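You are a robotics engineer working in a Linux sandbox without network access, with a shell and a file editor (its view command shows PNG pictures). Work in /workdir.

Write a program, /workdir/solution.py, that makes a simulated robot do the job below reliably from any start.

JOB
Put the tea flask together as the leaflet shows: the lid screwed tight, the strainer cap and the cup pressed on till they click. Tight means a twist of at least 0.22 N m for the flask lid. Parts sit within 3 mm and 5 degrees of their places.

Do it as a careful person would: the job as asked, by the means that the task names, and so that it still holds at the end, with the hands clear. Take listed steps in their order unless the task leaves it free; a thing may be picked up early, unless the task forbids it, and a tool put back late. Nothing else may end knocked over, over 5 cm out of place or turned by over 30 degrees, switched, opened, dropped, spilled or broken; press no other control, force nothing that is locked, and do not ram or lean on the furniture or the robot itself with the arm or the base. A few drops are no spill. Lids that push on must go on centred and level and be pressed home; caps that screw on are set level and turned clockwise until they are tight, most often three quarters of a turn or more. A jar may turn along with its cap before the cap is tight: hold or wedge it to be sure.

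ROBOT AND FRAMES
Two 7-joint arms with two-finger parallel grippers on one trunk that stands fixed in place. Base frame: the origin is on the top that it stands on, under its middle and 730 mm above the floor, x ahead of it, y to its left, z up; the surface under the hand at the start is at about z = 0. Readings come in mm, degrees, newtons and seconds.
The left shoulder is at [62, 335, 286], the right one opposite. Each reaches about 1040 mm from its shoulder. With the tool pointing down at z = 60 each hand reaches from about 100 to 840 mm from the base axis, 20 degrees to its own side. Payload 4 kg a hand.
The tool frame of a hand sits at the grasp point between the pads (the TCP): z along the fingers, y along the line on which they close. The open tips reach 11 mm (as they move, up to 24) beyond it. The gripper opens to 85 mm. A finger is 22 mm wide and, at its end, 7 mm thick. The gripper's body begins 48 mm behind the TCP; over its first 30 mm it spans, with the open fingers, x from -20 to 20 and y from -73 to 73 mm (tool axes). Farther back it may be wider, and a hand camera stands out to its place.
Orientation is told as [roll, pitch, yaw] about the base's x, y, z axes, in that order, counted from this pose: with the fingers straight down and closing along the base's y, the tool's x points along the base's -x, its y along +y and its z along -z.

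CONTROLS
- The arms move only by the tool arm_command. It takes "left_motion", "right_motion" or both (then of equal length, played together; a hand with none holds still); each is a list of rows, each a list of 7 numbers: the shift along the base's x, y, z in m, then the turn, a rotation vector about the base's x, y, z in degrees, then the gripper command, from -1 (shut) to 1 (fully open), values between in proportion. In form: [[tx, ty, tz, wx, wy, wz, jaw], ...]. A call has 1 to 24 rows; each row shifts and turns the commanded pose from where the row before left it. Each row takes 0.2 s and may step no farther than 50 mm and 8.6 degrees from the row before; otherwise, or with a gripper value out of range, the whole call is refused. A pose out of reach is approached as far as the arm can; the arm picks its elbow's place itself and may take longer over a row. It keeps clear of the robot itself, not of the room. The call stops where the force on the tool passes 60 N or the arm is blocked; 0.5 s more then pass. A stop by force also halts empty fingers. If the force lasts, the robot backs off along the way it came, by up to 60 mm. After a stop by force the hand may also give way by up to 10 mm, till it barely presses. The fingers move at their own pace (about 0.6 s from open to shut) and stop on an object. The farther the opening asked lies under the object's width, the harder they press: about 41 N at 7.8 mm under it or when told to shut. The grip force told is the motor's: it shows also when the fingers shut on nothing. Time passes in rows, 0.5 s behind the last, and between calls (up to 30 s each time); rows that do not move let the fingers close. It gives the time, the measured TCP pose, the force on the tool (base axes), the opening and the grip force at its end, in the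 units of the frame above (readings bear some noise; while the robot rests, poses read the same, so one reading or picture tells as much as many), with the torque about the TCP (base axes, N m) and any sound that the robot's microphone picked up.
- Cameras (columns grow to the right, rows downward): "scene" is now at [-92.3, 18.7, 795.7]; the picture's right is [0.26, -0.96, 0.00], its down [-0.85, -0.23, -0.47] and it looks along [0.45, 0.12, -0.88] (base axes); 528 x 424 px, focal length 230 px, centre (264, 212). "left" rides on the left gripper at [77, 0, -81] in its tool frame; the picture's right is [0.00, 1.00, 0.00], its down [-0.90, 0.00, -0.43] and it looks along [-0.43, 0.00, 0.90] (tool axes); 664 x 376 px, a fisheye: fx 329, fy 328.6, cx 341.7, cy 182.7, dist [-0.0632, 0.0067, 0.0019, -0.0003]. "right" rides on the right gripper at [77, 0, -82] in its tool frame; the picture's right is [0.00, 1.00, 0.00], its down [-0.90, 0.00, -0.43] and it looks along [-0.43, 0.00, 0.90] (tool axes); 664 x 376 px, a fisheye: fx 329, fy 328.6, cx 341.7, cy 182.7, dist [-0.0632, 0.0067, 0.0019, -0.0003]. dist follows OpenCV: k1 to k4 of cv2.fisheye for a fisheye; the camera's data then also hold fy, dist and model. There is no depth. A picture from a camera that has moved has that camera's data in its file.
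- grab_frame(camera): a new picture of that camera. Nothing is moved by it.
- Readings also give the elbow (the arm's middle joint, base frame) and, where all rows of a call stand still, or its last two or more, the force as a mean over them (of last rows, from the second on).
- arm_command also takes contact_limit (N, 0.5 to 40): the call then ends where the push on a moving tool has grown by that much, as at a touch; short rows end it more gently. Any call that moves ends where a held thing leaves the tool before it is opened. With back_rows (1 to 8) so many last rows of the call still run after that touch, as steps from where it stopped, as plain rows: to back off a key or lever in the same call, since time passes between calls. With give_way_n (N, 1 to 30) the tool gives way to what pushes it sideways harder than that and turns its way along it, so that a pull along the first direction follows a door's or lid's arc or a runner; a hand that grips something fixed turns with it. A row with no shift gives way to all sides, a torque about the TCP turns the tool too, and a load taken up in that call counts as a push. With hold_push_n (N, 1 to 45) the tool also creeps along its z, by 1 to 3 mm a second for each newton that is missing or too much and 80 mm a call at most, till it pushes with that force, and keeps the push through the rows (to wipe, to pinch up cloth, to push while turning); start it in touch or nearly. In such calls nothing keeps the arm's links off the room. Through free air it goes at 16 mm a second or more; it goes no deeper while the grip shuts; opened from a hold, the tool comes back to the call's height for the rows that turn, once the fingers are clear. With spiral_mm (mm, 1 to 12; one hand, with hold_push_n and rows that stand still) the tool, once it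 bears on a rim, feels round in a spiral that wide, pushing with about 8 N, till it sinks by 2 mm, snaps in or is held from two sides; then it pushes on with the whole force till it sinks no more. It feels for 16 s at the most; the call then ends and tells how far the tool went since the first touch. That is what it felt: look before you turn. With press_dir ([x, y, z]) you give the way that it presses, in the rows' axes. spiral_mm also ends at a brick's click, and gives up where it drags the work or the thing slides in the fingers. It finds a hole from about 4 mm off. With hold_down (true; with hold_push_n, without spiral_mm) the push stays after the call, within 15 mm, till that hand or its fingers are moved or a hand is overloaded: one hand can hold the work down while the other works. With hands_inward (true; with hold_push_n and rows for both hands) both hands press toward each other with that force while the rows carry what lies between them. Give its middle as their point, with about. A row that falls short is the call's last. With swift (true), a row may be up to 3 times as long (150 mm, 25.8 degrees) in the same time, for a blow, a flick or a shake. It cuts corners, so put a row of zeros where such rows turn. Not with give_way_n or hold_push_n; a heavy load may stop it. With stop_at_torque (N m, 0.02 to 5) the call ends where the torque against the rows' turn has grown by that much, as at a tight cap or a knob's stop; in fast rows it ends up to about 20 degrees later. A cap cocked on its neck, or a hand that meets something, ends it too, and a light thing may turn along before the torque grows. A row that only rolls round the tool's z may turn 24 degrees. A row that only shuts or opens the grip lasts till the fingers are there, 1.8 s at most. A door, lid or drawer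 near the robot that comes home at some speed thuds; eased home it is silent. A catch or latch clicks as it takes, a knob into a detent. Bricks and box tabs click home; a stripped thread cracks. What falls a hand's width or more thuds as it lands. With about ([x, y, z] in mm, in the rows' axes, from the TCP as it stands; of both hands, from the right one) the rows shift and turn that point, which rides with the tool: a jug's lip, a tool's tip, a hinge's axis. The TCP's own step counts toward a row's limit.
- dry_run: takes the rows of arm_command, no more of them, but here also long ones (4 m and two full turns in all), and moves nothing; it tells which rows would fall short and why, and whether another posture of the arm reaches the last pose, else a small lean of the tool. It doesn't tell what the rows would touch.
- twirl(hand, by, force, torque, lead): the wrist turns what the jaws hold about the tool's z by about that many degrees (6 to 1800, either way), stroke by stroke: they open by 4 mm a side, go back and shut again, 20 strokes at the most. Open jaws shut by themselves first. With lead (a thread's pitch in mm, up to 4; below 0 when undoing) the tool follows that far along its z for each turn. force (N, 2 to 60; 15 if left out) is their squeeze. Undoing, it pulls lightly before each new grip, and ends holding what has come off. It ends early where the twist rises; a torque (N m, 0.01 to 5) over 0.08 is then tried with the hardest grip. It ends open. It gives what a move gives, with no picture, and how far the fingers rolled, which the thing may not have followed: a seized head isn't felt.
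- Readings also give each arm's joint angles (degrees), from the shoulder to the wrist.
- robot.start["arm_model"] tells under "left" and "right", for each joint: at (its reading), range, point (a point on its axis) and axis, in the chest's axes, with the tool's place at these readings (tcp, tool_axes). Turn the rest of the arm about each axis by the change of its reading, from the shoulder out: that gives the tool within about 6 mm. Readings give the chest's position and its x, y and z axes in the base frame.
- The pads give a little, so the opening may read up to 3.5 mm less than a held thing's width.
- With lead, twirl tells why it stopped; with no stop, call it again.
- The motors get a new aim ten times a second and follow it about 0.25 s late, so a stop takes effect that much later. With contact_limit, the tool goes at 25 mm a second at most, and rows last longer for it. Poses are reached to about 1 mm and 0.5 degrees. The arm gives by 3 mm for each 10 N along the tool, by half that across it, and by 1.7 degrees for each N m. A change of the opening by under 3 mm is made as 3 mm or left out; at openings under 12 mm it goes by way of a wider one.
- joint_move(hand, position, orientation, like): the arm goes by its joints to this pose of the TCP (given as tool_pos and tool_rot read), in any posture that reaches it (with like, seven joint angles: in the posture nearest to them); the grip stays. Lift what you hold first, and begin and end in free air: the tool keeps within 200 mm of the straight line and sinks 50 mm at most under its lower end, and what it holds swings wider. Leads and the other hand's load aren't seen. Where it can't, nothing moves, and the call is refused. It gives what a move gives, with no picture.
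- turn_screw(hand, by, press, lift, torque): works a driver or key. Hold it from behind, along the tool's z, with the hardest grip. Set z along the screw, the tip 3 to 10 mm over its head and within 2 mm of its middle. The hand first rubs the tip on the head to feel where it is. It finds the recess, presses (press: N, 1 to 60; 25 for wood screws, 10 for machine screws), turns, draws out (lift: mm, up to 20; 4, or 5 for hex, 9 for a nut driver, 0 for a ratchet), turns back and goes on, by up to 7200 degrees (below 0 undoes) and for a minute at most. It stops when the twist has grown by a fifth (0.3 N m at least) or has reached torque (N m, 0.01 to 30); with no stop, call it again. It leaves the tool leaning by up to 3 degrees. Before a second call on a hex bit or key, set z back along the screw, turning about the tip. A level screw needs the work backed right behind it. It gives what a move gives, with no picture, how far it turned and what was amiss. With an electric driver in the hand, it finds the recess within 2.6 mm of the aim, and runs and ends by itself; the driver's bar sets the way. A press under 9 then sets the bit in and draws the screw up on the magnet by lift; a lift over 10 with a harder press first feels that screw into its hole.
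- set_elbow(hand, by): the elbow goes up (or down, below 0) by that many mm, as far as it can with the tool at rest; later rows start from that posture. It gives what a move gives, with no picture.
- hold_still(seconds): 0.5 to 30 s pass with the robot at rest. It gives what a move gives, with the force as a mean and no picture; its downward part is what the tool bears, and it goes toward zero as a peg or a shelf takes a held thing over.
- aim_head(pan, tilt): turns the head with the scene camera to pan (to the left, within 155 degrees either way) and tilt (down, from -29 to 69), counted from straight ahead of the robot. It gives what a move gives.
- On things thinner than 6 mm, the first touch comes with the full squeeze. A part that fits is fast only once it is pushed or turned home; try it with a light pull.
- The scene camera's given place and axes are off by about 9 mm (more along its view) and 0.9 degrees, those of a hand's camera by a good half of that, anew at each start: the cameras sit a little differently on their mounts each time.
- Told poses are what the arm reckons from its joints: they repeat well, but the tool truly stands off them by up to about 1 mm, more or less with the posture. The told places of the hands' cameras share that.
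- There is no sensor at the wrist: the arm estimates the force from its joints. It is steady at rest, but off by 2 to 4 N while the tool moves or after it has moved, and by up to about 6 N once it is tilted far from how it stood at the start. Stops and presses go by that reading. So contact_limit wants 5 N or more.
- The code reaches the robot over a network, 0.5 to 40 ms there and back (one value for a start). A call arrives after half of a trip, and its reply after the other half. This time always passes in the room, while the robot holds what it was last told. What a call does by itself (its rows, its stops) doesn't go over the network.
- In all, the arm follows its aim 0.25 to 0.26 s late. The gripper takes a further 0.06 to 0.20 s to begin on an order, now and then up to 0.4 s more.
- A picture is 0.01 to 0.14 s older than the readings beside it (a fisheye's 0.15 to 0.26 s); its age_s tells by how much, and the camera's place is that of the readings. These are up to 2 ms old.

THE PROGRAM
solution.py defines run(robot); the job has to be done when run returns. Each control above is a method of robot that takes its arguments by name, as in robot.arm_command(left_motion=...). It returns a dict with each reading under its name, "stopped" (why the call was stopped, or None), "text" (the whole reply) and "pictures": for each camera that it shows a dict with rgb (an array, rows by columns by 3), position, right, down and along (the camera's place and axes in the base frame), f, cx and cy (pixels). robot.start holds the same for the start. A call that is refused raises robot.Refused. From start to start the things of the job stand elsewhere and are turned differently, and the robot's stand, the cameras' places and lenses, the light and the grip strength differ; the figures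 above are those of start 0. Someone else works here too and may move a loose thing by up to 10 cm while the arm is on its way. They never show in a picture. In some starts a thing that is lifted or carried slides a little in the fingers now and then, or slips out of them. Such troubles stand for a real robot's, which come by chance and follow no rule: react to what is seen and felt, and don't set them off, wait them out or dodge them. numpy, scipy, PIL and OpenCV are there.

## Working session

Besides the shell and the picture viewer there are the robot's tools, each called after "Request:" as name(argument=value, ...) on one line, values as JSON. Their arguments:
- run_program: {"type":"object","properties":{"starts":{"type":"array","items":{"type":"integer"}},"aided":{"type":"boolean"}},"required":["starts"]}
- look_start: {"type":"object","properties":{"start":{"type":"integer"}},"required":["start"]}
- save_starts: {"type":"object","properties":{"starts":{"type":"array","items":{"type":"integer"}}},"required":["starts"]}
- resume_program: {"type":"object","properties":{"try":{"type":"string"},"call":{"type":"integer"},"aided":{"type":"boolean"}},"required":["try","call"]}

Start 0 reads:
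clock: 0.0
left_tool_pos: [363.6, 96.1, 391.2]
left_tool_rot: [0.0, 0.0, -0.1]
left_ft_force: [-0.3, 0.0, 0.0]
left_moment: [0.0, -0.07, -0.01]
left_width: 85.2
left_grip_force: 0.1
left_joint angles: [23.8, 10.2, -17.0, 80.2, 3.0, 90.0, 139.5]
left_elbow: [128.9, 305.9, 699.9]
right_tool_pos: [488.1, -239.5, 301.0]
right_tool_rot: [0.0, 0.0, -0.1]
right_ft_force: [0.0, -0.1, 0.3]
right_moment: [0.02, -0.01, 0.0]
right_width: 85.2
right_grip_force: 0.1
right_joint angles: [-23.7, 27.8, -56.2, 84.1, 23.1, 80.4, 146.7]
right_elbow: [231.9, -414.8, 661.2]
chest position: [0.1, -0.1, 285.9]
chest axes: [[1.0, -0.0004, 0.0], [0.0004, 1.0, 0.0], [0.0, 0.0, 1.0]]
head pan, tilt: [15.4, 62.1]
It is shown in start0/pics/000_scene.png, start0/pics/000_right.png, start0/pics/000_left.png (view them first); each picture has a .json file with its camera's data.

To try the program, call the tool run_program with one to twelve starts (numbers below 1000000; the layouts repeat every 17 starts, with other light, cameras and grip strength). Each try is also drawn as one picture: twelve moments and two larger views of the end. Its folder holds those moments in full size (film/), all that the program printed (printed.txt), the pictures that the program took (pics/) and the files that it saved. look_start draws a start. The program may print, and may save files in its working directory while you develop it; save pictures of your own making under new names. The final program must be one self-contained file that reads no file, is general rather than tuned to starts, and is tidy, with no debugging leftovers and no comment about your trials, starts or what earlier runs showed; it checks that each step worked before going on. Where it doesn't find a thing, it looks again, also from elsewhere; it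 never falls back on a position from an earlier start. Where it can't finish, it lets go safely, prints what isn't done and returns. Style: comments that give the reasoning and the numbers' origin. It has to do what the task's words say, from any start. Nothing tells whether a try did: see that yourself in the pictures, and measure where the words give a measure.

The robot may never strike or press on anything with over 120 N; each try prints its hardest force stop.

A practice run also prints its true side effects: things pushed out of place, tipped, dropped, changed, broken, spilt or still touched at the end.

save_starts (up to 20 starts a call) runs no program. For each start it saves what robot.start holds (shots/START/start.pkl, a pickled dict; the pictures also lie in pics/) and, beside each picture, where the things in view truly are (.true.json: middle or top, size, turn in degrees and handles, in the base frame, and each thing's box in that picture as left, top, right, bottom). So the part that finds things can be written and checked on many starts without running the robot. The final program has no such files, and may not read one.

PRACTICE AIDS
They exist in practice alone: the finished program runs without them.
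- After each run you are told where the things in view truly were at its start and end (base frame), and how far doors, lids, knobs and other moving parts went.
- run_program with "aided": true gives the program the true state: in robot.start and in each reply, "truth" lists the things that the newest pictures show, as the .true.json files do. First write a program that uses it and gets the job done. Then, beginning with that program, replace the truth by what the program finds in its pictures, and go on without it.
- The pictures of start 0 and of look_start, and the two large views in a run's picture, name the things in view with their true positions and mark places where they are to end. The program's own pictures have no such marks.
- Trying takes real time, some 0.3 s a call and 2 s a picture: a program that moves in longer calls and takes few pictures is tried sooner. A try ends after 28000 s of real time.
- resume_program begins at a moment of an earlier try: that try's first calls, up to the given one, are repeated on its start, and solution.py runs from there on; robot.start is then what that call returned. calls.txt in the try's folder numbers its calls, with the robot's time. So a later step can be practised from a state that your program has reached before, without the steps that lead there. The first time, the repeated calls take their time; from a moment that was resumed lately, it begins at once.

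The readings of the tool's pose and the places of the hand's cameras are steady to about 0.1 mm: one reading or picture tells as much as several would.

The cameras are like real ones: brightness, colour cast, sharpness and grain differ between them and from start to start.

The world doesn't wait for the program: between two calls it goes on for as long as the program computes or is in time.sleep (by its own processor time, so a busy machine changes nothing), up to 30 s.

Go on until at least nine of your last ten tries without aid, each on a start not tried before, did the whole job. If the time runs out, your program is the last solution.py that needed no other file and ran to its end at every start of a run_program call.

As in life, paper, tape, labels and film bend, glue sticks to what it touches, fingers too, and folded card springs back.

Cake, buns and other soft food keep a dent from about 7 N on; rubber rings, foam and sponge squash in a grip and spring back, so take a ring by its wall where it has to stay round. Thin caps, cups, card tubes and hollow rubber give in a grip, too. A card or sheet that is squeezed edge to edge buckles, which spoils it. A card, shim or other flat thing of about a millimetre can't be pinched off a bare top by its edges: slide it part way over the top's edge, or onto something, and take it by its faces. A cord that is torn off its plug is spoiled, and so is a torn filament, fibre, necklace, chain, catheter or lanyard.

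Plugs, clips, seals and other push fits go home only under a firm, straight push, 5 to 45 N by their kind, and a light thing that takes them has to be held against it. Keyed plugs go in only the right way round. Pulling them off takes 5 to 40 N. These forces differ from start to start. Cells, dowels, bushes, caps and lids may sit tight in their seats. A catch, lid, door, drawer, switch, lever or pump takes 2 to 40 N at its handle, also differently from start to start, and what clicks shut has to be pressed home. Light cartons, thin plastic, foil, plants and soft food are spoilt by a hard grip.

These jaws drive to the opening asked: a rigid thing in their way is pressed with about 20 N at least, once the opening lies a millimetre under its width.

```bash
cd /workdir; ls -laR . | head -50; cat start0/pics/*.json; nproc; free -g; python3 -c "import cv2, scipy, numpy; print(cv2.__version__, scipy.__version__, numpy.__version__)"; pip list 2>/dev/null
```

```text
.:
total 16
drwxr-xr-x  4 agent agent 4096 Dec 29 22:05 .
drwxr-xr-x 22 root  root  4096 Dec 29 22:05 ..
drwxr-xr-x  2 agent agent 4096 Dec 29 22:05 pics
drwxr-xr-x  3 agent agent 4096 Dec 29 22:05 start0

./pics:
total 8
drwxr-xr-x 2 agent agent 4096 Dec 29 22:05 .
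drwxr-xr-x 4 agent agent 4096 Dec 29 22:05 ..

./start0:
total 12
drwxr-xr-x 3 agent agent 4096 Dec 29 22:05 .
drwxr-xr-x 4 agent agent 4096 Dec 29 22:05 ..
drwxr-xr-x 2 agent agent 4096 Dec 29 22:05 pics

./start0/pics:
total 1044
drwxr-xr-x 2 agent agent   4096 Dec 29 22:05 .
drwxr-xr-x 3 agent agent   4096 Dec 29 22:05 ..
-rw-r--r-- 1 agent agent    266 Jan  1  1970 000_left.json
-rw-r--r-- 1 agent agent 349624 Jan  1  1970 000_left.png
-rw-r--r-- 1 agent agent    272 Jan  1  1970 000_right.json
-rw-r--r-- 1 agent agent 326695 Jan  1  1970 000_right.png
-rw-r--r-- 1 agent agent    193 Jan  1  1970 000_scene.json
-rw-r--r-- 1 agent agent 365991 Jan  1  1970 000_scene.png
{"position": [287.0, 96.7, 472.7], "right": [0.0004, 1.0, -0.0009], "down": [0.9022, 0.0, 0.4314], "along": [0.4314, -0.0009, -0.9022], "f": 329.0, "cx": 341.7, "cy": 182.7, "fy": 328.6, "dist": [-0.0632, 0.0067, 0.0019, -0.0003], "model": "fisheye", "age_s": 0.172}{"position": [411.7, -238.4, 383.2], "right": [0.0014, 1.0, -0.0019], "down": [0.9024, -0.0004, 0.4309], "along": [0.4309, -0.0023, -0.9024], "f": 329.0, "cx": 341.7, "cy": 182.7, "fy": 328.6, "dist": [-0.0632, 0.0067, 0.0019, -0.0003], "model": "fisheye", "age_s": 0.235}{"position": [-92.3, 18.7, 795.7], "right": [0.2647, -0.9643, 0.0], "down": [-0.8522, -0.2339, -0.4681], "along": [0.4514, 0.1239, -0.8837], "f": 230.1, "cx": 264.0, "cy": 212.0, "age_s": 0.09}2
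               total        used        free      shared  buff/cache   available
Mem:               3           0           3           0           0           3
Swap:              0           0           0
4.12.0 1.16.1 2.3.5
```

View /workdir/start0/pics/000_scene.png

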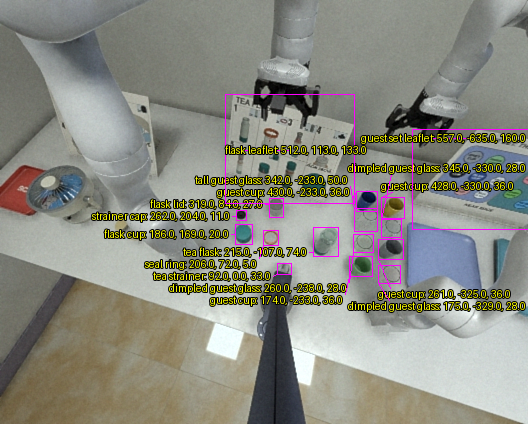

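View /workdir/start0/pics/000_right.png

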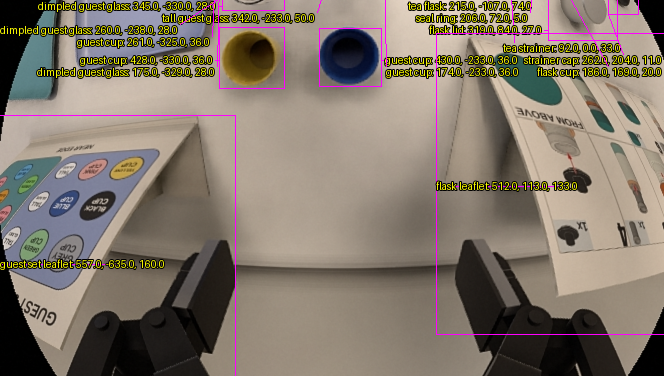

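View /workdir/start0/pics/000_left.png

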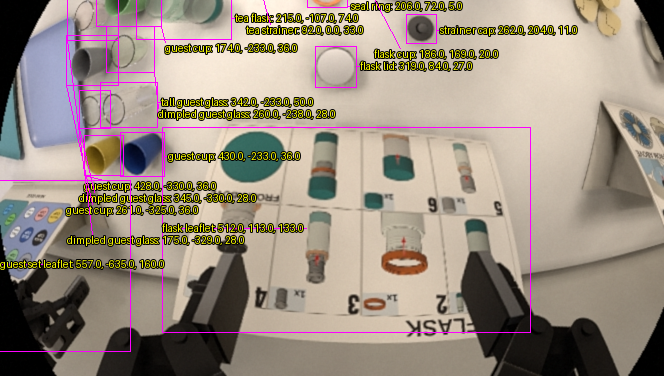

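Request:
save_starts(starts=[0,1,2,3,4,5,6,7,8,9,10,11,12,13,14,15,16])

```text
shots/0: start.pkl, pics/000_scene.true.json, pics/000_right.true.json, pics/000_left.true.json
shots/1: start.pkl, pics/000_scene.true.json, pics/000_right.true.json, pics/000_left.true.json
shots/2: start.pkl, pics/000_scene.true.json, pics/000_right.true.json, pics/000_left.true.json
shots/3: start.pkl, pics/000_scene.true.json, pics/000_right.true.json, pics/000_left.true.json
shots/4: start.pkl, pics/000_scene.true.json, pics/000_right.true.json, pics/000_left.true.json
shots/5: start.pkl, pics/000_scene.true.json, pics/000_right.true.json, pics/000_left.true.json
shots/6: start.pkl, pics/000_scene.true.json, pics/000_right.true.json, pics/000_left.true.json
shots/7: start.pkl, pics/000_scene.true.json, pics/000_right.true.json, pics/000_left.true.json
shots/8: start.pkl, pics/000_scene.true.json, pics/000_right.true.json, pics/000_left.true.json
shots/9: start.pkl, pics/000_scene.true.json, pics/000_right.true.json, pics/000_left.true.json
shots/10: start.pkl, pics/000_scene.true.json, pics/000_right.true.json, pics/000_left.true.json
shots/11: start.pkl, pics/000_scene.true.json, pics/000_right.true.json, pics/000_left.true.json
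shots/12: start.pkl, pics/000_scene.true.json, pics/000_right.true.json, pics/000_left.true.json
shots/13: start.pkl, pics/000_scene.true.json, pics/000_right.true.json, pics/000_left.true.json
shots/14: start.pkl, pics/000_scene.true.json, pics/000_right.true.json, pics/000_left.true.json
shots/15: start.pkl, pics/000_scene.true.json, pics/000_right.true.json, pics/000_left.true.json
shots/16: start.pkl, pics/000_scene.true.json, pics/000_right.true.json, pics/000_left.true.json
```

Request:
look_start(start=1)

```text
clock: 0.0
left_tool_pos: [543.2, 17.9, 332.5]
left_tool_rot: [0.0, 0.0, 0.0]
left_ft_force: [0.0, 0.1, 0.0]
left_moment: [0.0, -0.02, 0.0]
left_width: 85.2
left_grip_force: 0.0
left_joint angles: [26.6, 39.5, -15.8, 46.2, 10.0, 95.3, 142.0]
left_elbow: [299.9, 216.1, 612.1]
right_tool_pos: [406.5, -477.5, 309.7]
right_tool_rot: [0.1, 0.0, -0.1]
right_ft_force: [-0.1, 0.0, 0.0]
right_moment: [0.0, -0.01, 0.0]
right_width: 85.2
right_grip_force: 0.2
right_joint angles: [12.4, 11.4, 43.8, 96.1, -8.2, 75.8, -147.2]
right_elbow: [146.9, -318.0, 697.1]
chest position: [0.1, -0.1, 285.9]
chest axes: [[1.0, 0.0, 0.0], [0.0, 1.0, 0.0], [0.0, 0.0, 1.0]]
head pan, tilt: [-27.5, 55.2]
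pictures: runs/002_start1/pics/000_scene.png, runs/002_start1/pics/000_right.png, runs/002_start1/pics/000_left.png
```

```bash
cd /workdir; ls shots/0 shots/0/pics runs/*; cat shots/0/pics/000_scene.true.json; python3 -c "
import pickle
s=pickle.load(open('shots/0/start.pkl','rb'))
for k,v in s.items():
    if k=='pictures':
        for c,p in v.items(): print(c,{a:(b if a!='rgb' else b.shape) for a,b in p.items()})
    else: print(k,repr(v))
"
```

```text
runs/002_start1:
pics

shots/0:
pics
start.pkl

shots/0/pics:
000_left.json
000_left.png
000_left.true.json
000_right.json
000_right.png
000_right.true.json
000_scene.json
000_scene.png
000_scene.true.json
{"time_s": 0.0, "things": [{"name": "tea flask", "centre": [215.0, -107.0, 74.0], "size": [53.0, 53.0, 148.0], "yaw": -49.0, "tilt": 0, "foot_top_z": [0.0, 148.0], "box": [313, 227, 338, 256]}, {"name": "seal ring", "centre": [206.0, 72.0, 5.0], "size": [54.0, 54.0, 10.0], "yaw": -58.0, "tilt": 0, "foot_top_z": [0.0, 10.0], "box": [263, 230, 278, 245]}, {"name": "tea strainer", "centre": [92.0, 0.0, 33.0], "size": [42.0, 42.0, 65.0], "yaw": -74.0, "tilt": 0, "foot_top_z": [0.0, 65.0], "box": [277, 263, 291, 274]}, {"name": "strainer cap", "centre": [262.0, 204.0, 11.0], "size": [39.0, 39.0, 21.0], "yaw": -75.0, "tilt": 0, "foot_top_z": [0.0, 21.0], "box": [236, 210, 246, 220]}, {"name": "flask lid", "centre": [319.0, 84.0, 27.0], "size": [51.0, 51.0, 53.0], "yaw": -98.0, "tilt": 0, "foot_top_z": [0.0, 53.0], "box": [269, 198, 283, 217]}, {"name": "flask cup", "centre": [186.0, 169.0, 20.0], "size": [59.0, 59.0, 40.0], "yaw": 178.0, "tilt": 0, "foot_top_z": [0.0, 40.0], "box": [235, 224, 252, 244]}, {"name": "guest cup", "centre": [430.0, -233.0, 36.0], "size": [56.0, 56.0, 72.0], "yaw": -86.0, "tilt": 0, "foot_top_z":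 [0.0, 72.0], "box": [356, 191, 377, 211]}, {"name": "guest cup", "centre": [428.0, -330.0, 36.0], "size": [56.0, 56.0, 72.0], "yaw": 51.0, "tilt": 0, "foot_top_z": [0.0, 72.0], "box": [381, 197, 404, 218]}, {"name": "tall guest glass", "centre": [342.0, -233.0, 50.0], "size": [47.0, 47.0, 100.0], "yaw": 99.0, "tilt": 0, "foot_top_z": [0.0, 100.0], "box": [354, 208, 377, 231]}, {"name": "dimpled guest glass", "centre": [345.0, -330.0, 28.0], "size": [53.0, 53.0, 56.0], "yaw": 50.0, "tilt": 0, "foot_top_z": [0.0, 56.0], "box": [381, 219, 401, 237]}, {"name": "flask leaflet", "centre": [512.0, 113.0, 133.0], "size": [420.0, 193.0, 265.0], "yaw": -94.0, "tilt": 0, "foot_top_z": [0.0, 265.0], "box": [225, 94, 354, 203]}, {"name": "dimpled guest glass", "centre": [260.0, -238.0, 28.0], "size": [53.0, 53.0, 56.0], "yaw": 37.0, "tilt": 0, "foot_top_z": [0.0, 56.0], "box": [353, 234, 373, 252]}, {"name": "guest cup", "centre": [261.0, -325.0, 36.0], "size": [56.0, 56.0, 72.0], "yaw": -50.0, "tilt": 0, "foot_top_z": [0.0, 72.0], "box": [378, 239, 403, 259]}, {"name": "guest cup", "centre": [174.0, -233.0, 36.0], "size": [56.0, 56.0, 72.0], "yaw": 111.0, "tilt": 0, "foot_top_z": [0.0, 72.0], "box": [349, 256, 372, 276]}, {"name": "dimpled guest glass", "centre": [175.0, -329.0, 28.0], "size": [53.0, 53.0, 56.0], "yaw": 99.0, "tilt": 0, "foot_top_z": [0.0, 56.0], "box": [378, 265, 400, 283]}, {"name": "guest set leaflet", "centre": [557.0, -635.0, 160.0], "size": [420.0, 115.0, 320.0], "yaw": -90.0, "tilt": 0, "foot_top_z": [0.0, 320.0], "box": [412, 129, 528, 229]}]}stopped None
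text 'clock: 0.0\nleft_tool_pos: [363.6, 96.1, 391.2]\nleft_tool_rot: [0.0, 0.0, -0.1]\nleft_ft_force: [-0.3, 0.0, 0.0]\nleft_moment: [0.0, -0.07, -0.01]\nleft_width: 85.2\nleft_grip_force: 0.1\nleft_joint angles: [23.8, 10.2, -17.0, 80.2, 3.0, 90.0, 139.5]\nleft_elbow: [128.9, 305.9, 699.9]\nright_tool_pos: [488.1, -239.5, 301.0]\nright_tool_rot: [0.0, 0.0, -0.1]\nright_ft_force: [0.0, -0.1, 0.3]\nright_moment: [0.02, -0.01, 0.0]\nright_width: 85.2\nright_grip_force: 0.1\nright_joint angles: [-23.7, 27.8, -56.2, 84.1, 23.1, 80.4, 146.7]\nright_elbow: [231.9, -414.8, 661.2]\nchest position: [0.1, -0.1, 285.9]\nchest axes: [[1.0, -0.0004, 0.0], [0.0004, 1.0, 0.0], [0.0, 0.0, 1.0]]\nhead pan, tilt: [15.4, 62.1]'
clock 0.0
left_tool_pos [363.6, 96.1, 391.2]
left_tool_rot [0.0, 0.0, -0.1]
left_ft_force [-0.3, 0.0, 0.0]
left_moment [0.0, -0.07, -0.01]
left_width 85.2
left_grip_force 0.1
left_joint angles [23.8, 10.2, -17.0, 80.2, 3.0, 90.0, 139.5]
left_elbow [128.9, 305.9, 699.9]
right_tool_pos [488.1, -239.5, 301.0]
right_tool_rot [0.0, 0.0, -0.1]
right_ft_force [0.0, -0.1, 0.3]
right_moment [0.02, -0.01, 0.0]
right_width 85.2
right_grip_force 0.1
right_joint angles [-23.7, 27.8, -56.2, 84.1, 23.1, 80.4, 146.7]
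right_elbow [231.9, -414.8, 661.2]
chest position [0.1, -0.1, 285.9]
chest axes [[1.0, -0.0004, 0.0], [0.0004, 1.0, 0.0], [0.0, 0.0, 1.0]]
head pan, tilt [15.4, 62.1]
scene {'position': array([-92.3,  18.7, 795.7]), 'right': array([ 0.2647, -0.9643,  0.    ]), 'down': array([-0.8522, -0.2339, -0.4681]), 'along': array([ 0.4514,  0.1239, -0.8837]), 'f': 230.1, 'cx': 264.0, 'cy': 212.0, 'age_s': 0.09, 'rgb': (424, 528, 3)}
right {'position': array([ 411.7, -238.4,  383.2]), 'right': array([ 0.0014,  1.    , -0.0019]), 'down': array([ 9.024e-01, -4.000e-04,  4.309e-01]), 'along': array([ 0.4309, -0.0023, -0.9024]), 'f': 329.0, 'cx': 341.7, 'cy': 182.7, 'fy': 328.6, 'dist': array([-0.0632,  0.0067,  0.0019, -0.0003]), 'model': 'fisheye', 'age_s': 0.235, 'rgb': (376, 664, 3)}
left {'position': array([287. ,  96.7, 472.7]), 'right': array([ 4.e-04,  1.e+00, -9.e-04]), 'down': array([0.9022, 0.    , 0.4314]), 'along': array([ 4.314e-01, -9.000e-04, -9.022e-01]), 'f': 329.0, 'cx': 341.7, 'cy': 182.7, 'fy': 328.6, 'dist': array([-0.0632,  0.0067,  0.0019, -0.0003]), 'model': 'fisheye', 'age_s': 0.172, 'rgb': (376, 664, 3)}
arm_model {'left': {'at': [23.77, 10.23, -17.05, 80.17, 3.01, 90.03, 139.5], 'range': [[-175.0, 175.0], [-126.0, 126.0], [-175.0, 175.0], [2.0, 145.0], [-175.0, 175.0], [-117.0, 117.0], [-175.0, 175.0]], 'point': [[60.0, 330.0, -128.3], [62.2, 334.9, 0.0], [98.9, 325.7, 207.1], [129.0, 305.8, 414.4], [283.2, 165.5, 414.9], [363.6, 96.4, 415.0], [363.5, 96.3, 247.5]], 'axis': [[0.0, 0.0, -1.0], [0.403, 0.9152, 0.0], [0.1625, -0.0716, 0.9841], [0.6493, 0.7587, -0.0521], [0.7598, -0.6502, 0.0007], [0.6502, 0.7598, 0.0004], [0.0004, 0.0002, -1.0]], 'slides': [False, False, False, False, False, False, False], 'tcp': [363.6, 96.4, 105.5], 'tool_axes': [[-1.0, 0.0009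, -0.0004], [0.0009, 1.0, 0.0002], [0.0004, 0.0002, -1.0]]}, 'right': {'at': [-23.7, 27.77, -56.17, 84.12, 23.15, 80.39, 146.67], 'range': [[-175.0, 175.0], [-126.0, 126.0], [-175.0, 175.0], [2.0, 145.0], [-175.0, 175.0], [-117.0, 117.0], [-175.0, 175.0]], 'point': [[60.0, -330.0, -128.3], [57.8, -334.9, 0.0], [145.0, -380.2, 186.2], [231.9, -414.4, 374.8], [400.9, -296.6, 342.4], [488.2, -239.2, 324.6], [488.0, -239.2, 157.2]], 'axis': [[0.0, 0.0, 1.0], [0.4019, 0.9157, 0.0], [-0.4267, 0.1873, -0.8848], [-0.4493, 0.8052, 0.3871], [-0.8245, -0.5406, 0.1674], [-0.5484, 0.8362, -0.0005], [0.0002, 0.0007, 1.0]], 'slides': [False, False, False, False, False, False, False], 'tcp': [488.0, -239.3, 15.1], 'tool_axes': [[-1.0, 0.0014, 0.0002], [0.0014, 1.0, -0.0007], [-0.0002, -0.0007, -1.0]]}}
```

View /workdir/runs/002_start1/pics/000_scene.png

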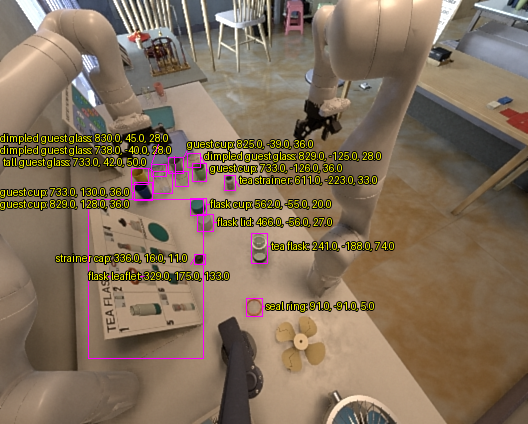

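```bash
cd /workdir; cat > /tmp/ov.py <<'E'
import pickle, json, numpy as np, cv2
ims=[]
for i in range(17):
    s=pickle.load(open(f'shots/{i}/start.pkl','rb'))
    T={}
    others=[]
    for c in ['scene','left','right']:
        for t in json.load(open(f'shots/{i}/pics/000_{c}.true.json'))['things']:
            T[(t['name'],tuple(t['centre']))]=t
    print('START',i,'L',s['left_tool_pos'],s['left_tool_rot'],'R',s['right_tool_pos'],s['right_tool_rot'],'head',s['head pan, tilt'],'cam',s['pictures']['scene']['position'],s['pictures']['scene']['f'],s['pictures']['scene']['rgb'].shape, 'chest',s['chest position'])
    for (n,c),t in sorted(T.items()):
        if 'guest' in n and 'leaflet' not in n: continue
        print('   ',n,c,t['size'],t['yaw'],t['tilt'],t['foot_top_z'])
    ims.append(s['pictures']['scene']['rgb'][:,:,::-1])
for k in range(3):
    g=ims[k*6:(k+1)*6]
    while len(g)<6: g.append(np.zeros_like(g[0]))
    cv2.imwrite(f'/tmp/ov{k}.png',np.vstack([np.hstack(g[:3]),np.hstack(g[3:])]))
E
python3 /tmp/ov.py
```

```text
START 0 L [363.6, 96.1, 391.2] [0.0, 0.0, -0.1] R [488.1, -239.5, 301.0] [0.0, 0.0, -0.1] head [15.4, 62.1] cam [-92.3  18.7 795.7] 230.1 (424, 528, 3) chest [0.1, -0.1, 285.9]
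    flask cup (186.0, 169.0, 20.0) [59.0, 59.0, 40.0] 178.0 0 [0.0, 40.0]
    flask leaflet (512.0, 113.0, 133.0) [420.0, 193.0, 265.0] -94.0 0 [0.0, 265.0]
    flask lid (319.0, 84.0, 27.0) [51.0, 51.0, 53.0] -98.0 0 [0.0, 53.0]
    guest set leaflet (557.0, -635.0, 160.0) [420.0, 115.0, 320.0] -90.0 0 [0.0, 320.0]
    seal ring (206.0, 72.0, 5.0) [54.0, 54.0, 10.0] -58.0 0 [0.0, 10.0]
    strainer cap (262.0, 204.0, 11.0) [39.0, 39.0, 21.0] -75.0 0 [0.0, 21.0]
    tea flask (215.0, -107.0, 74.0) [53.0, 53.0, 148.0] -49.0 0 [0.0, 148.0]
    tea strainer (92.0, 0.0, 33.0) [42.0, 42.0, 65.0] -74.0 0 [0.0, 65.0]
START 1 L [543.2, 17.9, 332.5] [0.0, 0.0, 0.0] R [406.5, -477.5, 309.7] [0.1, 0.0, -0.1] head [-27.5, 55.2] cam [-89.8 -36.6 804.6] 228.3 (424, 528, 3) chest [0.1, -0.1, 285.9]
    flask cup (562.0, -55.0, 20.0) [59.0, 59.0, 40.0] 123.0 0 [0.0, 40.0]
    flask leaflet (329.0, 175.0, 133.0) [420.0, 193.0, 265.0] 1.0 0 [0.0, 265.0]
    flask lid (466.0, -56.0, 27.0) [51.0, 51.0, 53.0] 173.0 0 [0.0, 53.0]
    seal ring (91.0, -91.0, 5.0) [54.0, 54.0, 10.0] -174.0 0 [0.0, 10.0]
    strainer cap (336.0, 16.0, 11.0) [39.0, 39.0, 21.0] 153.0 0 [0.0, 21.0]
    tea flask (241.0, -188.0, 74.0) [53.0, 53.0, 148.0] -99.0 0 [0.0, 148.0]
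    tea strainer (611.0, -223.0, 33.0) [42.0, 42.0, 65.0] 89.0 0 [0.0, 65.0]
START 2 L [455.1, 68.6, 372.1] [0.0, 0.0, 0.1] R [499.9, -403.3, 327.3] [0.0, -0.1, -0.1] head [-9.2, 58.5] cam [-85.9 -12.  800.2] 266.2 (424, 528, 3) chest [0.2, 0.2, 286.0]
    flask cup (387.0, -198.0, 20.0) [59.0, 59.0, 40.0] 112.0 0 [0.0, 40.0]
    flask leaflet (420.0, 157.0, 133.0) [420.0, 193.0, 265.0] -11.0 0 [0.0, 265.0]
    flask lid (365.0, -78.0, 27.0) [51.0, 51.0, 53.0] 3.0 0 [0.0, 53.0]
    seal ring (144.0, -157.0, 5.0) [54.0, 54.0, 10.0] 39.0 0 [0.0, 10.0]
    strainer cap (251.0, -101.0, 11.0) [39.0, 39.0, 21.0] -40.0 0 [0.0, 21.0]
    tea flask (596.0, -174.0, 74.0) [53.0, 53.0, 148.0] 133.0 0 [0.0, 148.0]
    tea strainer (582.0, -51.0, 33.0) [42.0, 42.0, 65.0] -159.0 0 [0.0, 65.0]
START 3 L [543.2, 2.3, 333.4] [0.1, 0.0, 0.0] R [409.9, -437.0, 365.9] [-0.1, 0.0, 0.0] head [-29.7, 49.8] cam [-85.8 -42.3 812.5] 231.6 (424, 528, 3) chest [-0.1, 0.1, 285.6]
    flask cup (546.0, -13.0, 20.0) [59.0, 59.0, 40.0] -14.0 0 [0.0, 40.0]
    flask leaflet (462.0, 182.0, 133.0) [420.0, 193.0, 265.0] 0.0 0 [0.0, 265.0]
    flask lid (455.0, -177.0, 27.0) [51.0, 51.0, 53.0] 154.0 0 [0.0, 53.0]
    seal ring (400.0, -45.0, 5.0) [54.0, 54.0, 10.0] -170.0 0 [0.0, 10.0]
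    strainer cap (190.0, -240.0, 11.0) [39.0, 39.0, 21.0] -68.0 0 [0.0, 21.0]
    tea flask (365.0, -121.0, 74.0) [53.0, 53.0, 148.0] 173.0 0 [0.0, 148.0]
    tea strainer (281.0, -97.0, 33.0) [42.0, 42.0, 65.0] 129.0 0 [0.0, 65.0]
START 4 L [543.2, -9.8, 323.5] [0.0, 0.0, 0.0] R [350.8, -297.3, 379.8] [0.0, 0.1, 0.0] head [-19.6, 68.6] cam [-102.8  -20.4  788.2] 221.3 (424, 528, 3) chest [-0.1, -0.1, 285.9]
    flask cup (563.0, -58.0, 20.0) [59.0, 59.0, 40.0] 151.0 0 [0.0, 40.0]
    flask leaflet (434.0, 171.0, 133.0) [420.0, 193.0, 265.0] 2.0 0 [0.0, 265.0]
    flask lid (197.0, -106.0, 27.0) [51.0, 51.0, 53.0] 79.0 0 [0.0, 53.0]
    seal ring (466.0, -86.0, 5.0) [54.0, 54.0, 10.0] 3.0 0 [0.0, 10.0]
    strainer cap (480.0, 12.0, 11.0) [39.0, 39.0, 21.0] 169.0 0 [0.0, 21.0]
    tea flask (304.0, -108.0, 74.0) [53.0, 53.0, 148.0] -77.0 0 [0.0, 148.0]
    tea strainer (534.0, -187.0, 33.0) [42.0, 42.0, 65.0] -32.0 0 [0.0, 65.0]
START 5 L [367.0, 81.9, 381.8] [0.0, -0.1, -0.1] R [420.8, -185.5, 320.0] [0.1, 0.0, 0.0] head [-29.4, 65.9] cam [-103.6  -31.7  791.1] 215.8 (424, 528, 3) chest [0.0, -0.1, 285.8]
    flask cup (567.0, -193.0, 20.0) [59.0, 59.0, 40.0] 114.0 0 [0.0, 40.0]
    flask leaflet (456.0, 218.0, 133.0) [420.0, 193.0, 265.0] -2.0 0 [0.0, 265.0]
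    flask lid (496.0, -46.0, 27.0) [51.0, 51.0, 53.0] 65.0 0 [0.0, 53.0]
    seal ring (245.0, -158.0, 5.0) [54.0, 54.0, 10.0] -135.0 0 [0.0, 10.0]
    strainer cap (372.0, -162.0, 11.0) [39.0, 39.0, 21.0] -115.0 0 [0.0, 21.0]
    tea flask (306.0, -59.0, 74.0) [53.0, 53.0, 148.0] -139.0 0 [0.0, 148.0]
    tea strainer (390.0, 42.0, 33.0) [42.0, 42.0, 65.0] -63.0 0 [0.0, 65.0]
START 6 L [539.7, 64.2, 294.4] [0.0, 0.0, 0.0] R [415.7, -350.3, 340.8] [0.0, 0.0, -0.1] head [-30.6, 67.3] cam [-106.   -31.9  789.6] 231.6 (424, 528, 3) chest [0.0, 0.1, 285.8]
    flask cup (551.0, -51.0, 20.0) [59.0, 59.0, 40.0] -164.0 0 [0.0, 40.0]
    flask leaflet (444.0, 212.0, 133.0) [420.0, 193.0, 265.0] -7.0 0 [0.0, 265.0]
    flask lid (456.0, -115.0, 27.0) [51.0, 51.0, 53.0] 55.0 0 [0.0, 53.0]
    seal ring (204.0, -209.0, 5.0) [54.0, 54.0, 10.0] 103.0 0 [0.0, 10.0]
    strainer cap (322.0, 21.0, 11.0) [39.0, 39.0, 21.0] -158.0 0 [0.0, 21.0]
    tea flask (378.0, -206.0, 74.0) [53.0, 53.0, 148.0] -142.0 0 [0.0, 148.0]
    tea strainer (586.0, -132.0, 33.0) [42.0, 42.0, 65.0] -128.0 0 [0.0, 65.0]
START 7 L [456.3, -55.8, 366.4] [0.0, 0.0, -0.1] R [389.1, -491.4, 388.8] [0.0, 0.0, 0.0] head [-24.1, 61.2] cam [-94.8 -29.2 796.8] 238.6 (424, 528, 3) chest [0.0, 0.2, 285.8]
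    flask cup (619.0, -19.0, 20.0) [59.0, 59.0, 40.0] -80.0 0 [0.0, 40.0]
    flask leaflet (439.0, 167.0, 133.0) [420.0, 193.0, 265.0] 10.0 0 [0.0, 265.0]
    flask lid (346.0, -270.0, 27.0) [51.0, 51.0, 53.0] -121.0 0 [0.0, 53.0]
    seal ring (391.0, -111.0, 5.0) [54.0, 54.0, 10.0] 48.0 0 [0.0, 10.0]
    strainer cap (446.0, -30.0, 11.0) [39.0, 39.0, 21.0] 79.0 0 [0.0, 21.0]
    tea flask (451.0, -235.0, 74.0) [53.0, 53.0, 148.0] -99.0 0 [0.0, 148.0]
    tea strainer (508.0, -93.0, 33.0) [42.0, 42.0, 65.0] 12.0 0 [0.0, 65.0]
START 8 L [439.8, 133.9, 339.8] [0.0, 0.0, 0.0] R [395.2, -235.3, 393.8] [0.0, -0.1, -0.1] head [1.1, 61.3] cam [-88.7   1.4 796.6] 263.5 (424, 528, 3) chest [0.2, 0.2, 285.8]
    flask cup (358.0, -82.0, 20.0) [59.0, 59.0, 40.0] 84.0 0 [0.0, 40.0]
    flask leaflet (391.0, 223.0, 133.0) [420.0, 193.0, 265.0] 8.0 0 [0.0, 265.0]
    flask lid (564.0, -36.0, 27.0) [51.0, 51.0, 53.0] 52.0 0 [0.0, 53.0]
    seal ring (159.0, -100.0, 5.0) [54.0, 54.0, 10.0] -119.0 0 [0.0, 10.0]
    strainer cap (283.0, 9.0, 11.0) [39.0, 39.0, 21.0] -172.0 0 [0.0, 21.0]
    tea flask (282.0, -121.0, 74.0) [53.0, 53.0, 148.0] 176.0 0 [0.0, 148.0]
    tea strainer (353.0, 9.0, 33.0) [42.0, 42.0, 65.0] 97.0 0 [0.0, 65.0]
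START 9 L [63.9, 801.6, 291.0] [0.0, 0.0, 0.1] R [374.0, 43.0, 271.7] [0.0, 0.0, -0.1] head [55.1, 40.3] cam [-105.9   77.6  827.4] 204.3 (424, 528, 3) chest [-0.1, 0.1, 285.7]
    flask cup (111.0, 559.0, 20.0) [59.0, 59.0, 40.0] -105.0 0 [0.0, 40.0]
    flask lid (270.0, 442.0, 27.0) [51.0, 51.0, 53.0] 125.0 0 [0.0, 53.0]
    guest set leaflet (607.0, -85.0, 160.0) [420.0, 115.0, 320.0] -90.0 0 [0.0, 320.0]
    seal ring (241.0, 760.0, 5.0) [54.0, 54.0, 10.0] 147.0 0 [0.0, 10.0]
    small tray (330.0, 35.0, 9.0) [235.0, 255.0, 18.0] -90.0 0 [0.0, 18.0]
    strainer cap (344.0, 803.0, 11.0) [39.0, 39.0, 21.0] 69.0 0 [0.0, 21.0]
    tea flask (266.0, 594.0, 74.0) [53.0, 53.0, 148.0] -95.0 0 [0.0, 148.0]
    tea strainer (135.0, 661.0, 33.0) [42.0, 42.0, 65.0] -161.0 0 [0.0, 65.0]
START 10 L [63.5, 677.1, 393.0] [0.0, 0.0, -0.1] R [460.2, 0.9, 368.7] [0.0, 0.0, -0.1] head [58.5, 47.8] cam [-114.2   74.7  815.4] 274.5 (424, 528, 3) chest [-0.0, -0.1, 285.8]
    flask cup (128.0, 495.0, 20.0) [59.0, 59.0, 40.0] -166.0 0 [0.0, 40.0]
    flask lid (203.0, 695.0, 27.0) [51.0, 51.0, 53.0] 16.0 0 [0.0, 53.0]
    guest set leaflet (557.0, -235.0, 160.0) [420.0, 115.0, 320.0] -90.0 0 [0.0, 320.0]
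    seal ring (193.0, 596.0, 5.0) [54.0, 54.0, 10.0] 143.0 0 [0.0, 10.0]
    small tray (280.0, -115.0, 9.0) [235.0, 255.0, 18.0] -90.0 0 [0.0, 18.0]
    strainer cap (188.0, 774.0, 11.0) [39.0, 39.0, 21.0] -45.0 0 [0.0, 21.0]
    tea flask (273.0, 377.0, 74.0) [53.0, 53.0, 148.0] 9.0 0 [0.0, 148.0]
    tea strainer (227.0, 457.0, 33.0) [42.0, 42.0, 65.0] 103.0 0 [0.0, 65.0]
START 11 L [375.9, 264.6, 366.6] [0.0, 0.0, 0.0] R [361.3, -105.0, 361.2] [0.0, 0.0, 0.0] head [29.9, 68.0] cam [-106.6   30.8  788.8] 269.9 (424, 528, 3) chest [-0.1, 0.0, 285.9]
    flask cup (218.0, -74.0, 20.0) [59.0, 59.0, 40.0] -120.0 0 [0.0, 40.0]
    flask leaflet (482.0, 148.0, 133.0) [420.0, 193.0, 265.0] -86.0 0 [0.0, 265.0]
    flask lid (105.0, -4.0, 27.0) [51.0, 51.0, 53.0] -63.0 0 [0.0, 53.0]
    seal ring (293.0, 365.0, 5.0) [54.0, 54.0, 10.0] 72.0 0 [0.0, 10.0]
    strainer cap (282.0, 194.0, 11.0) [39.0, 39.0, 21.0] 27.0 0 [0.0, 21.0]
    tea flask (320.0, 53.0, 74.0) [53.0, 53.0, 148.0] -158.0 0 [0.0, 148.0]
    tea strainer (217.0, 12.0, 33.0) [42.0, 42.0, 65.0] 105.0 0 [0.0, 65.0]
START 12 L [542.7, -30.2, 336.6] [-0.1, -0.1, 0.0] R [362.9, -511.7, 386.3] [-0.1, 0.0, 0.0] head [-19.8, 52.5] cam [-82.4 -27.9 808.6] 266.7 (424, 528, 3) chest [-0.1, -0.1, 285.9]
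    flask cup (369.0, -106.0, 20.0) [59.0, 59.0, 40.0] -157.0 0 [0.0, 40.0]
    flask leaflet (413.0, 177.0, 133.0) [420.0, 193.0, 265.0] -2.0 0 [0.0, 265.0]
    flask lid (520.0, -205.0, 27.0) [51.0, 51.0, 53.0] 15.0 0 [0.0, 53.0]
    seal ring (356.0, -267.0, 5.0) [54.0, 54.0, 10.0] -51.0 0 [0.0, 10.0]
    strainer cap (479.0, -50.0, 11.0) [39.0, 39.0, 21.0] -15.0 0 [0.0, 21.0]
    tea flask (618.0, -264.0, 74.0) [53.0, 53.0, 148.0] 167.0 0 [0.0, 148.0]
    tea strainer (183.0, -261.0, 33.0) [42.0, 42.0, 65.0] -131.0 0 [0.0, 65.0]
START 13 L [381.7, 497.5, 309.7] [0.0, 0.0, 0.0] R [374.9, 30.6, 292.2] [0.1, 0.0, 0.0] head [40.2, 68.8] cam [-113.8   39.1  788.1] 245.0 (424, 528, 3) chest [-0.1, -0.1, 285.8]
    cracked propeller (130.0, 565.0, 16.0) [153.0, 153.0, 32.0] -70.0 0 [0.0, 32.0]
    flask cup (87.0, 143.0, 20.0) [59.0, 59.0, 40.0] 61.0 0 [0.0, 40.0]
    flask leaflet (492.0, 216.0, 133.0) [420.0, 193.0, 265.0] -74.0 0 [0.0, 265.0]
    flask lid (293.0, 215.0, 27.0) [51.0, 51.0, 53.0] -79.0 0 [0.0, 53.0]
    seal ring (248.0, 122.0, 5.0) [54.0, 54.0, 10.0] -59.0 0 [0.0, 10.0]
    strainer cap (218.0, 305.0, 11.0) [39.0, 39.0, 21.0] 129.0 0 [0.0, 21.0]
    tea flask (198.0, 6.0, 74.0) [53.0, 53.0, 148.0] -10.0 0 [0.0, 148.0]
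    tea strainer (189.0, 215.0, 33.0) [42.0, 42.0, 65.0] -104.0 0 [0.0, 65.0]
    thumb nut (130.0, 800.0, 131.0) [30.0, 30.0, 21.0] -90.0 0 [120.0, 141.0]
    ventilator leaflet (429.0, 800.0, 133.0) [420.0, 193.0, 265.0] -90.0 0 [0.0, 265.0]
    wire guard (130.0, 800.0, 145.0) [184.0, 184.0, 44.0] -90.0 0 [123.0, 167.0]
START 14 L [387.3, 248.5, 356.0] [0.1, -0.1, 0.0] R [352.6, -131.8, 377.5] [0.0, 0.0, -0.1] head [22.5, 68.8] cam [-104.1   23.2  788.1] 255.8 (424, 528, 3) chest [0.0, 0.0, 285.6]
    flask cup (332.0, 194.0, 20.0) [59.0, 59.0, 40.0] -169.0 0 [0.0, 40.0]
    flask leaflet (563.0, 173.0, 133.0) [420.0, 193.0, 265.0] -77.0 0 [0.0, 265.0]
    flask lid (189.0, -85.0, 27.0) [51.0, 51.0, 53.0] -123.0 0 [0.0, 53.0]
    seal ring (243.0, 267.0, 5.0) [54.0, 54.0, 10.0] 23.0 0 [0.0, 10.0]
    strainer cap (62.0, 114.0, 11.0) [39.0, 39.0, 21.0] 101.0 0 [0.0, 21.0]
    tea flask (300.0, 26.0, 74.0) [53.0, 53.0, 148.0] -100.0 0 [0.0, 148.0]
    tea strainer (229.0, 158.0, 33.0) [42.0, 42.0, 65.0] -134.0 0 [0.0, 65.0]
START 15 L [361.2, 104.4, 349.8] [0.0, 0.0, -0.1] R [407.3, -213.0, 328.6] [0.0, 0.0, -0.1] head [-13.0, 59.6] cam [-88.2 -16.5 798.8] 263.7 (424, 528, 3) chest [0.1, -0.0, 285.7]
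    flask cup (124.0, 149.0, 20.0) [59.0, 59.0, 40.0] -170.0 0 [0.0, 40.0]
    flask leaflet (556.0, 131.0, 133.0) [420.0, 193.0, 265.0] -99.0 0 [0.0, 265.0]
    flask lid (318.0, 231.0, 27.0) [51.0, 51.0, 53.0] 177.0 0 [0.0, 53.0]
    seal ring (229.0, 149.0, 5.0) [54.0, 54.0, 10.0] -171.0 0 [0.0, 10.0]
    strainer cap (146.0, 45.0, 11.0) [39.0, 39.0, 21.0] -130.0 0 [0.0, 21.0]
    tea flask (318.0, -196.0, 74.0) [53.0, 53.0, 148.0] 23.0 0 [0.0, 148.0]
    tea strainer (304.0, 110.0, 33.0) [42.0, 42.0, 65.0] 109.0 0 [0.0, 65.0]
START 16 L [62.5, 675.6, 331.3] [-0.1, 0.0, 0.0] R [374.5, 34.4, 271.4] [0.0, 0.0, 0.1] head [55.9, 54.8] cam [-115.3   66.1  805.2] 209.9 (424, 528, 3) chest [-0.1, -0.1, 285.8]
    flask cup (191.0, 460.0, 20.0) [59.0, 59.0, 40.0] 170.0 0 [0.0, 40.0]
    flask lid (310.0, 364.0, 27.0) [51.0, 51.0, 53.0] -42.0 0 [0.0, 53.0]
    guest set leaflet (557.0, -235.0, 160.0) [420.0, 115.0, 320.0] -90.0 0 [0.0, 320.0]
    seal ring (188.0, 743.0, 5.0) [54.0, 54.0, 10.0] 6.0 0 [0.0, 10.0]
    small tray (280.0, -115.0, 9.0) [235.0, 255.0, 18.0] -90.0 0 [0.0, 18.0]
    strainer cap (60.0, 514.0, 11.0) [39.0, 39.0, 21.0] -91.0 0 [0.0, 21.0]
    tea flask (218.0, 585.0, 74.0) [53.0, 53.0, 148.0] -96.0 0 [0.0, 148.0]
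    tea strainer (350.0, 551.0, 33.0) [42.0, 42.0, 65.0] 144.0 0 [0.0, 65.0]
```

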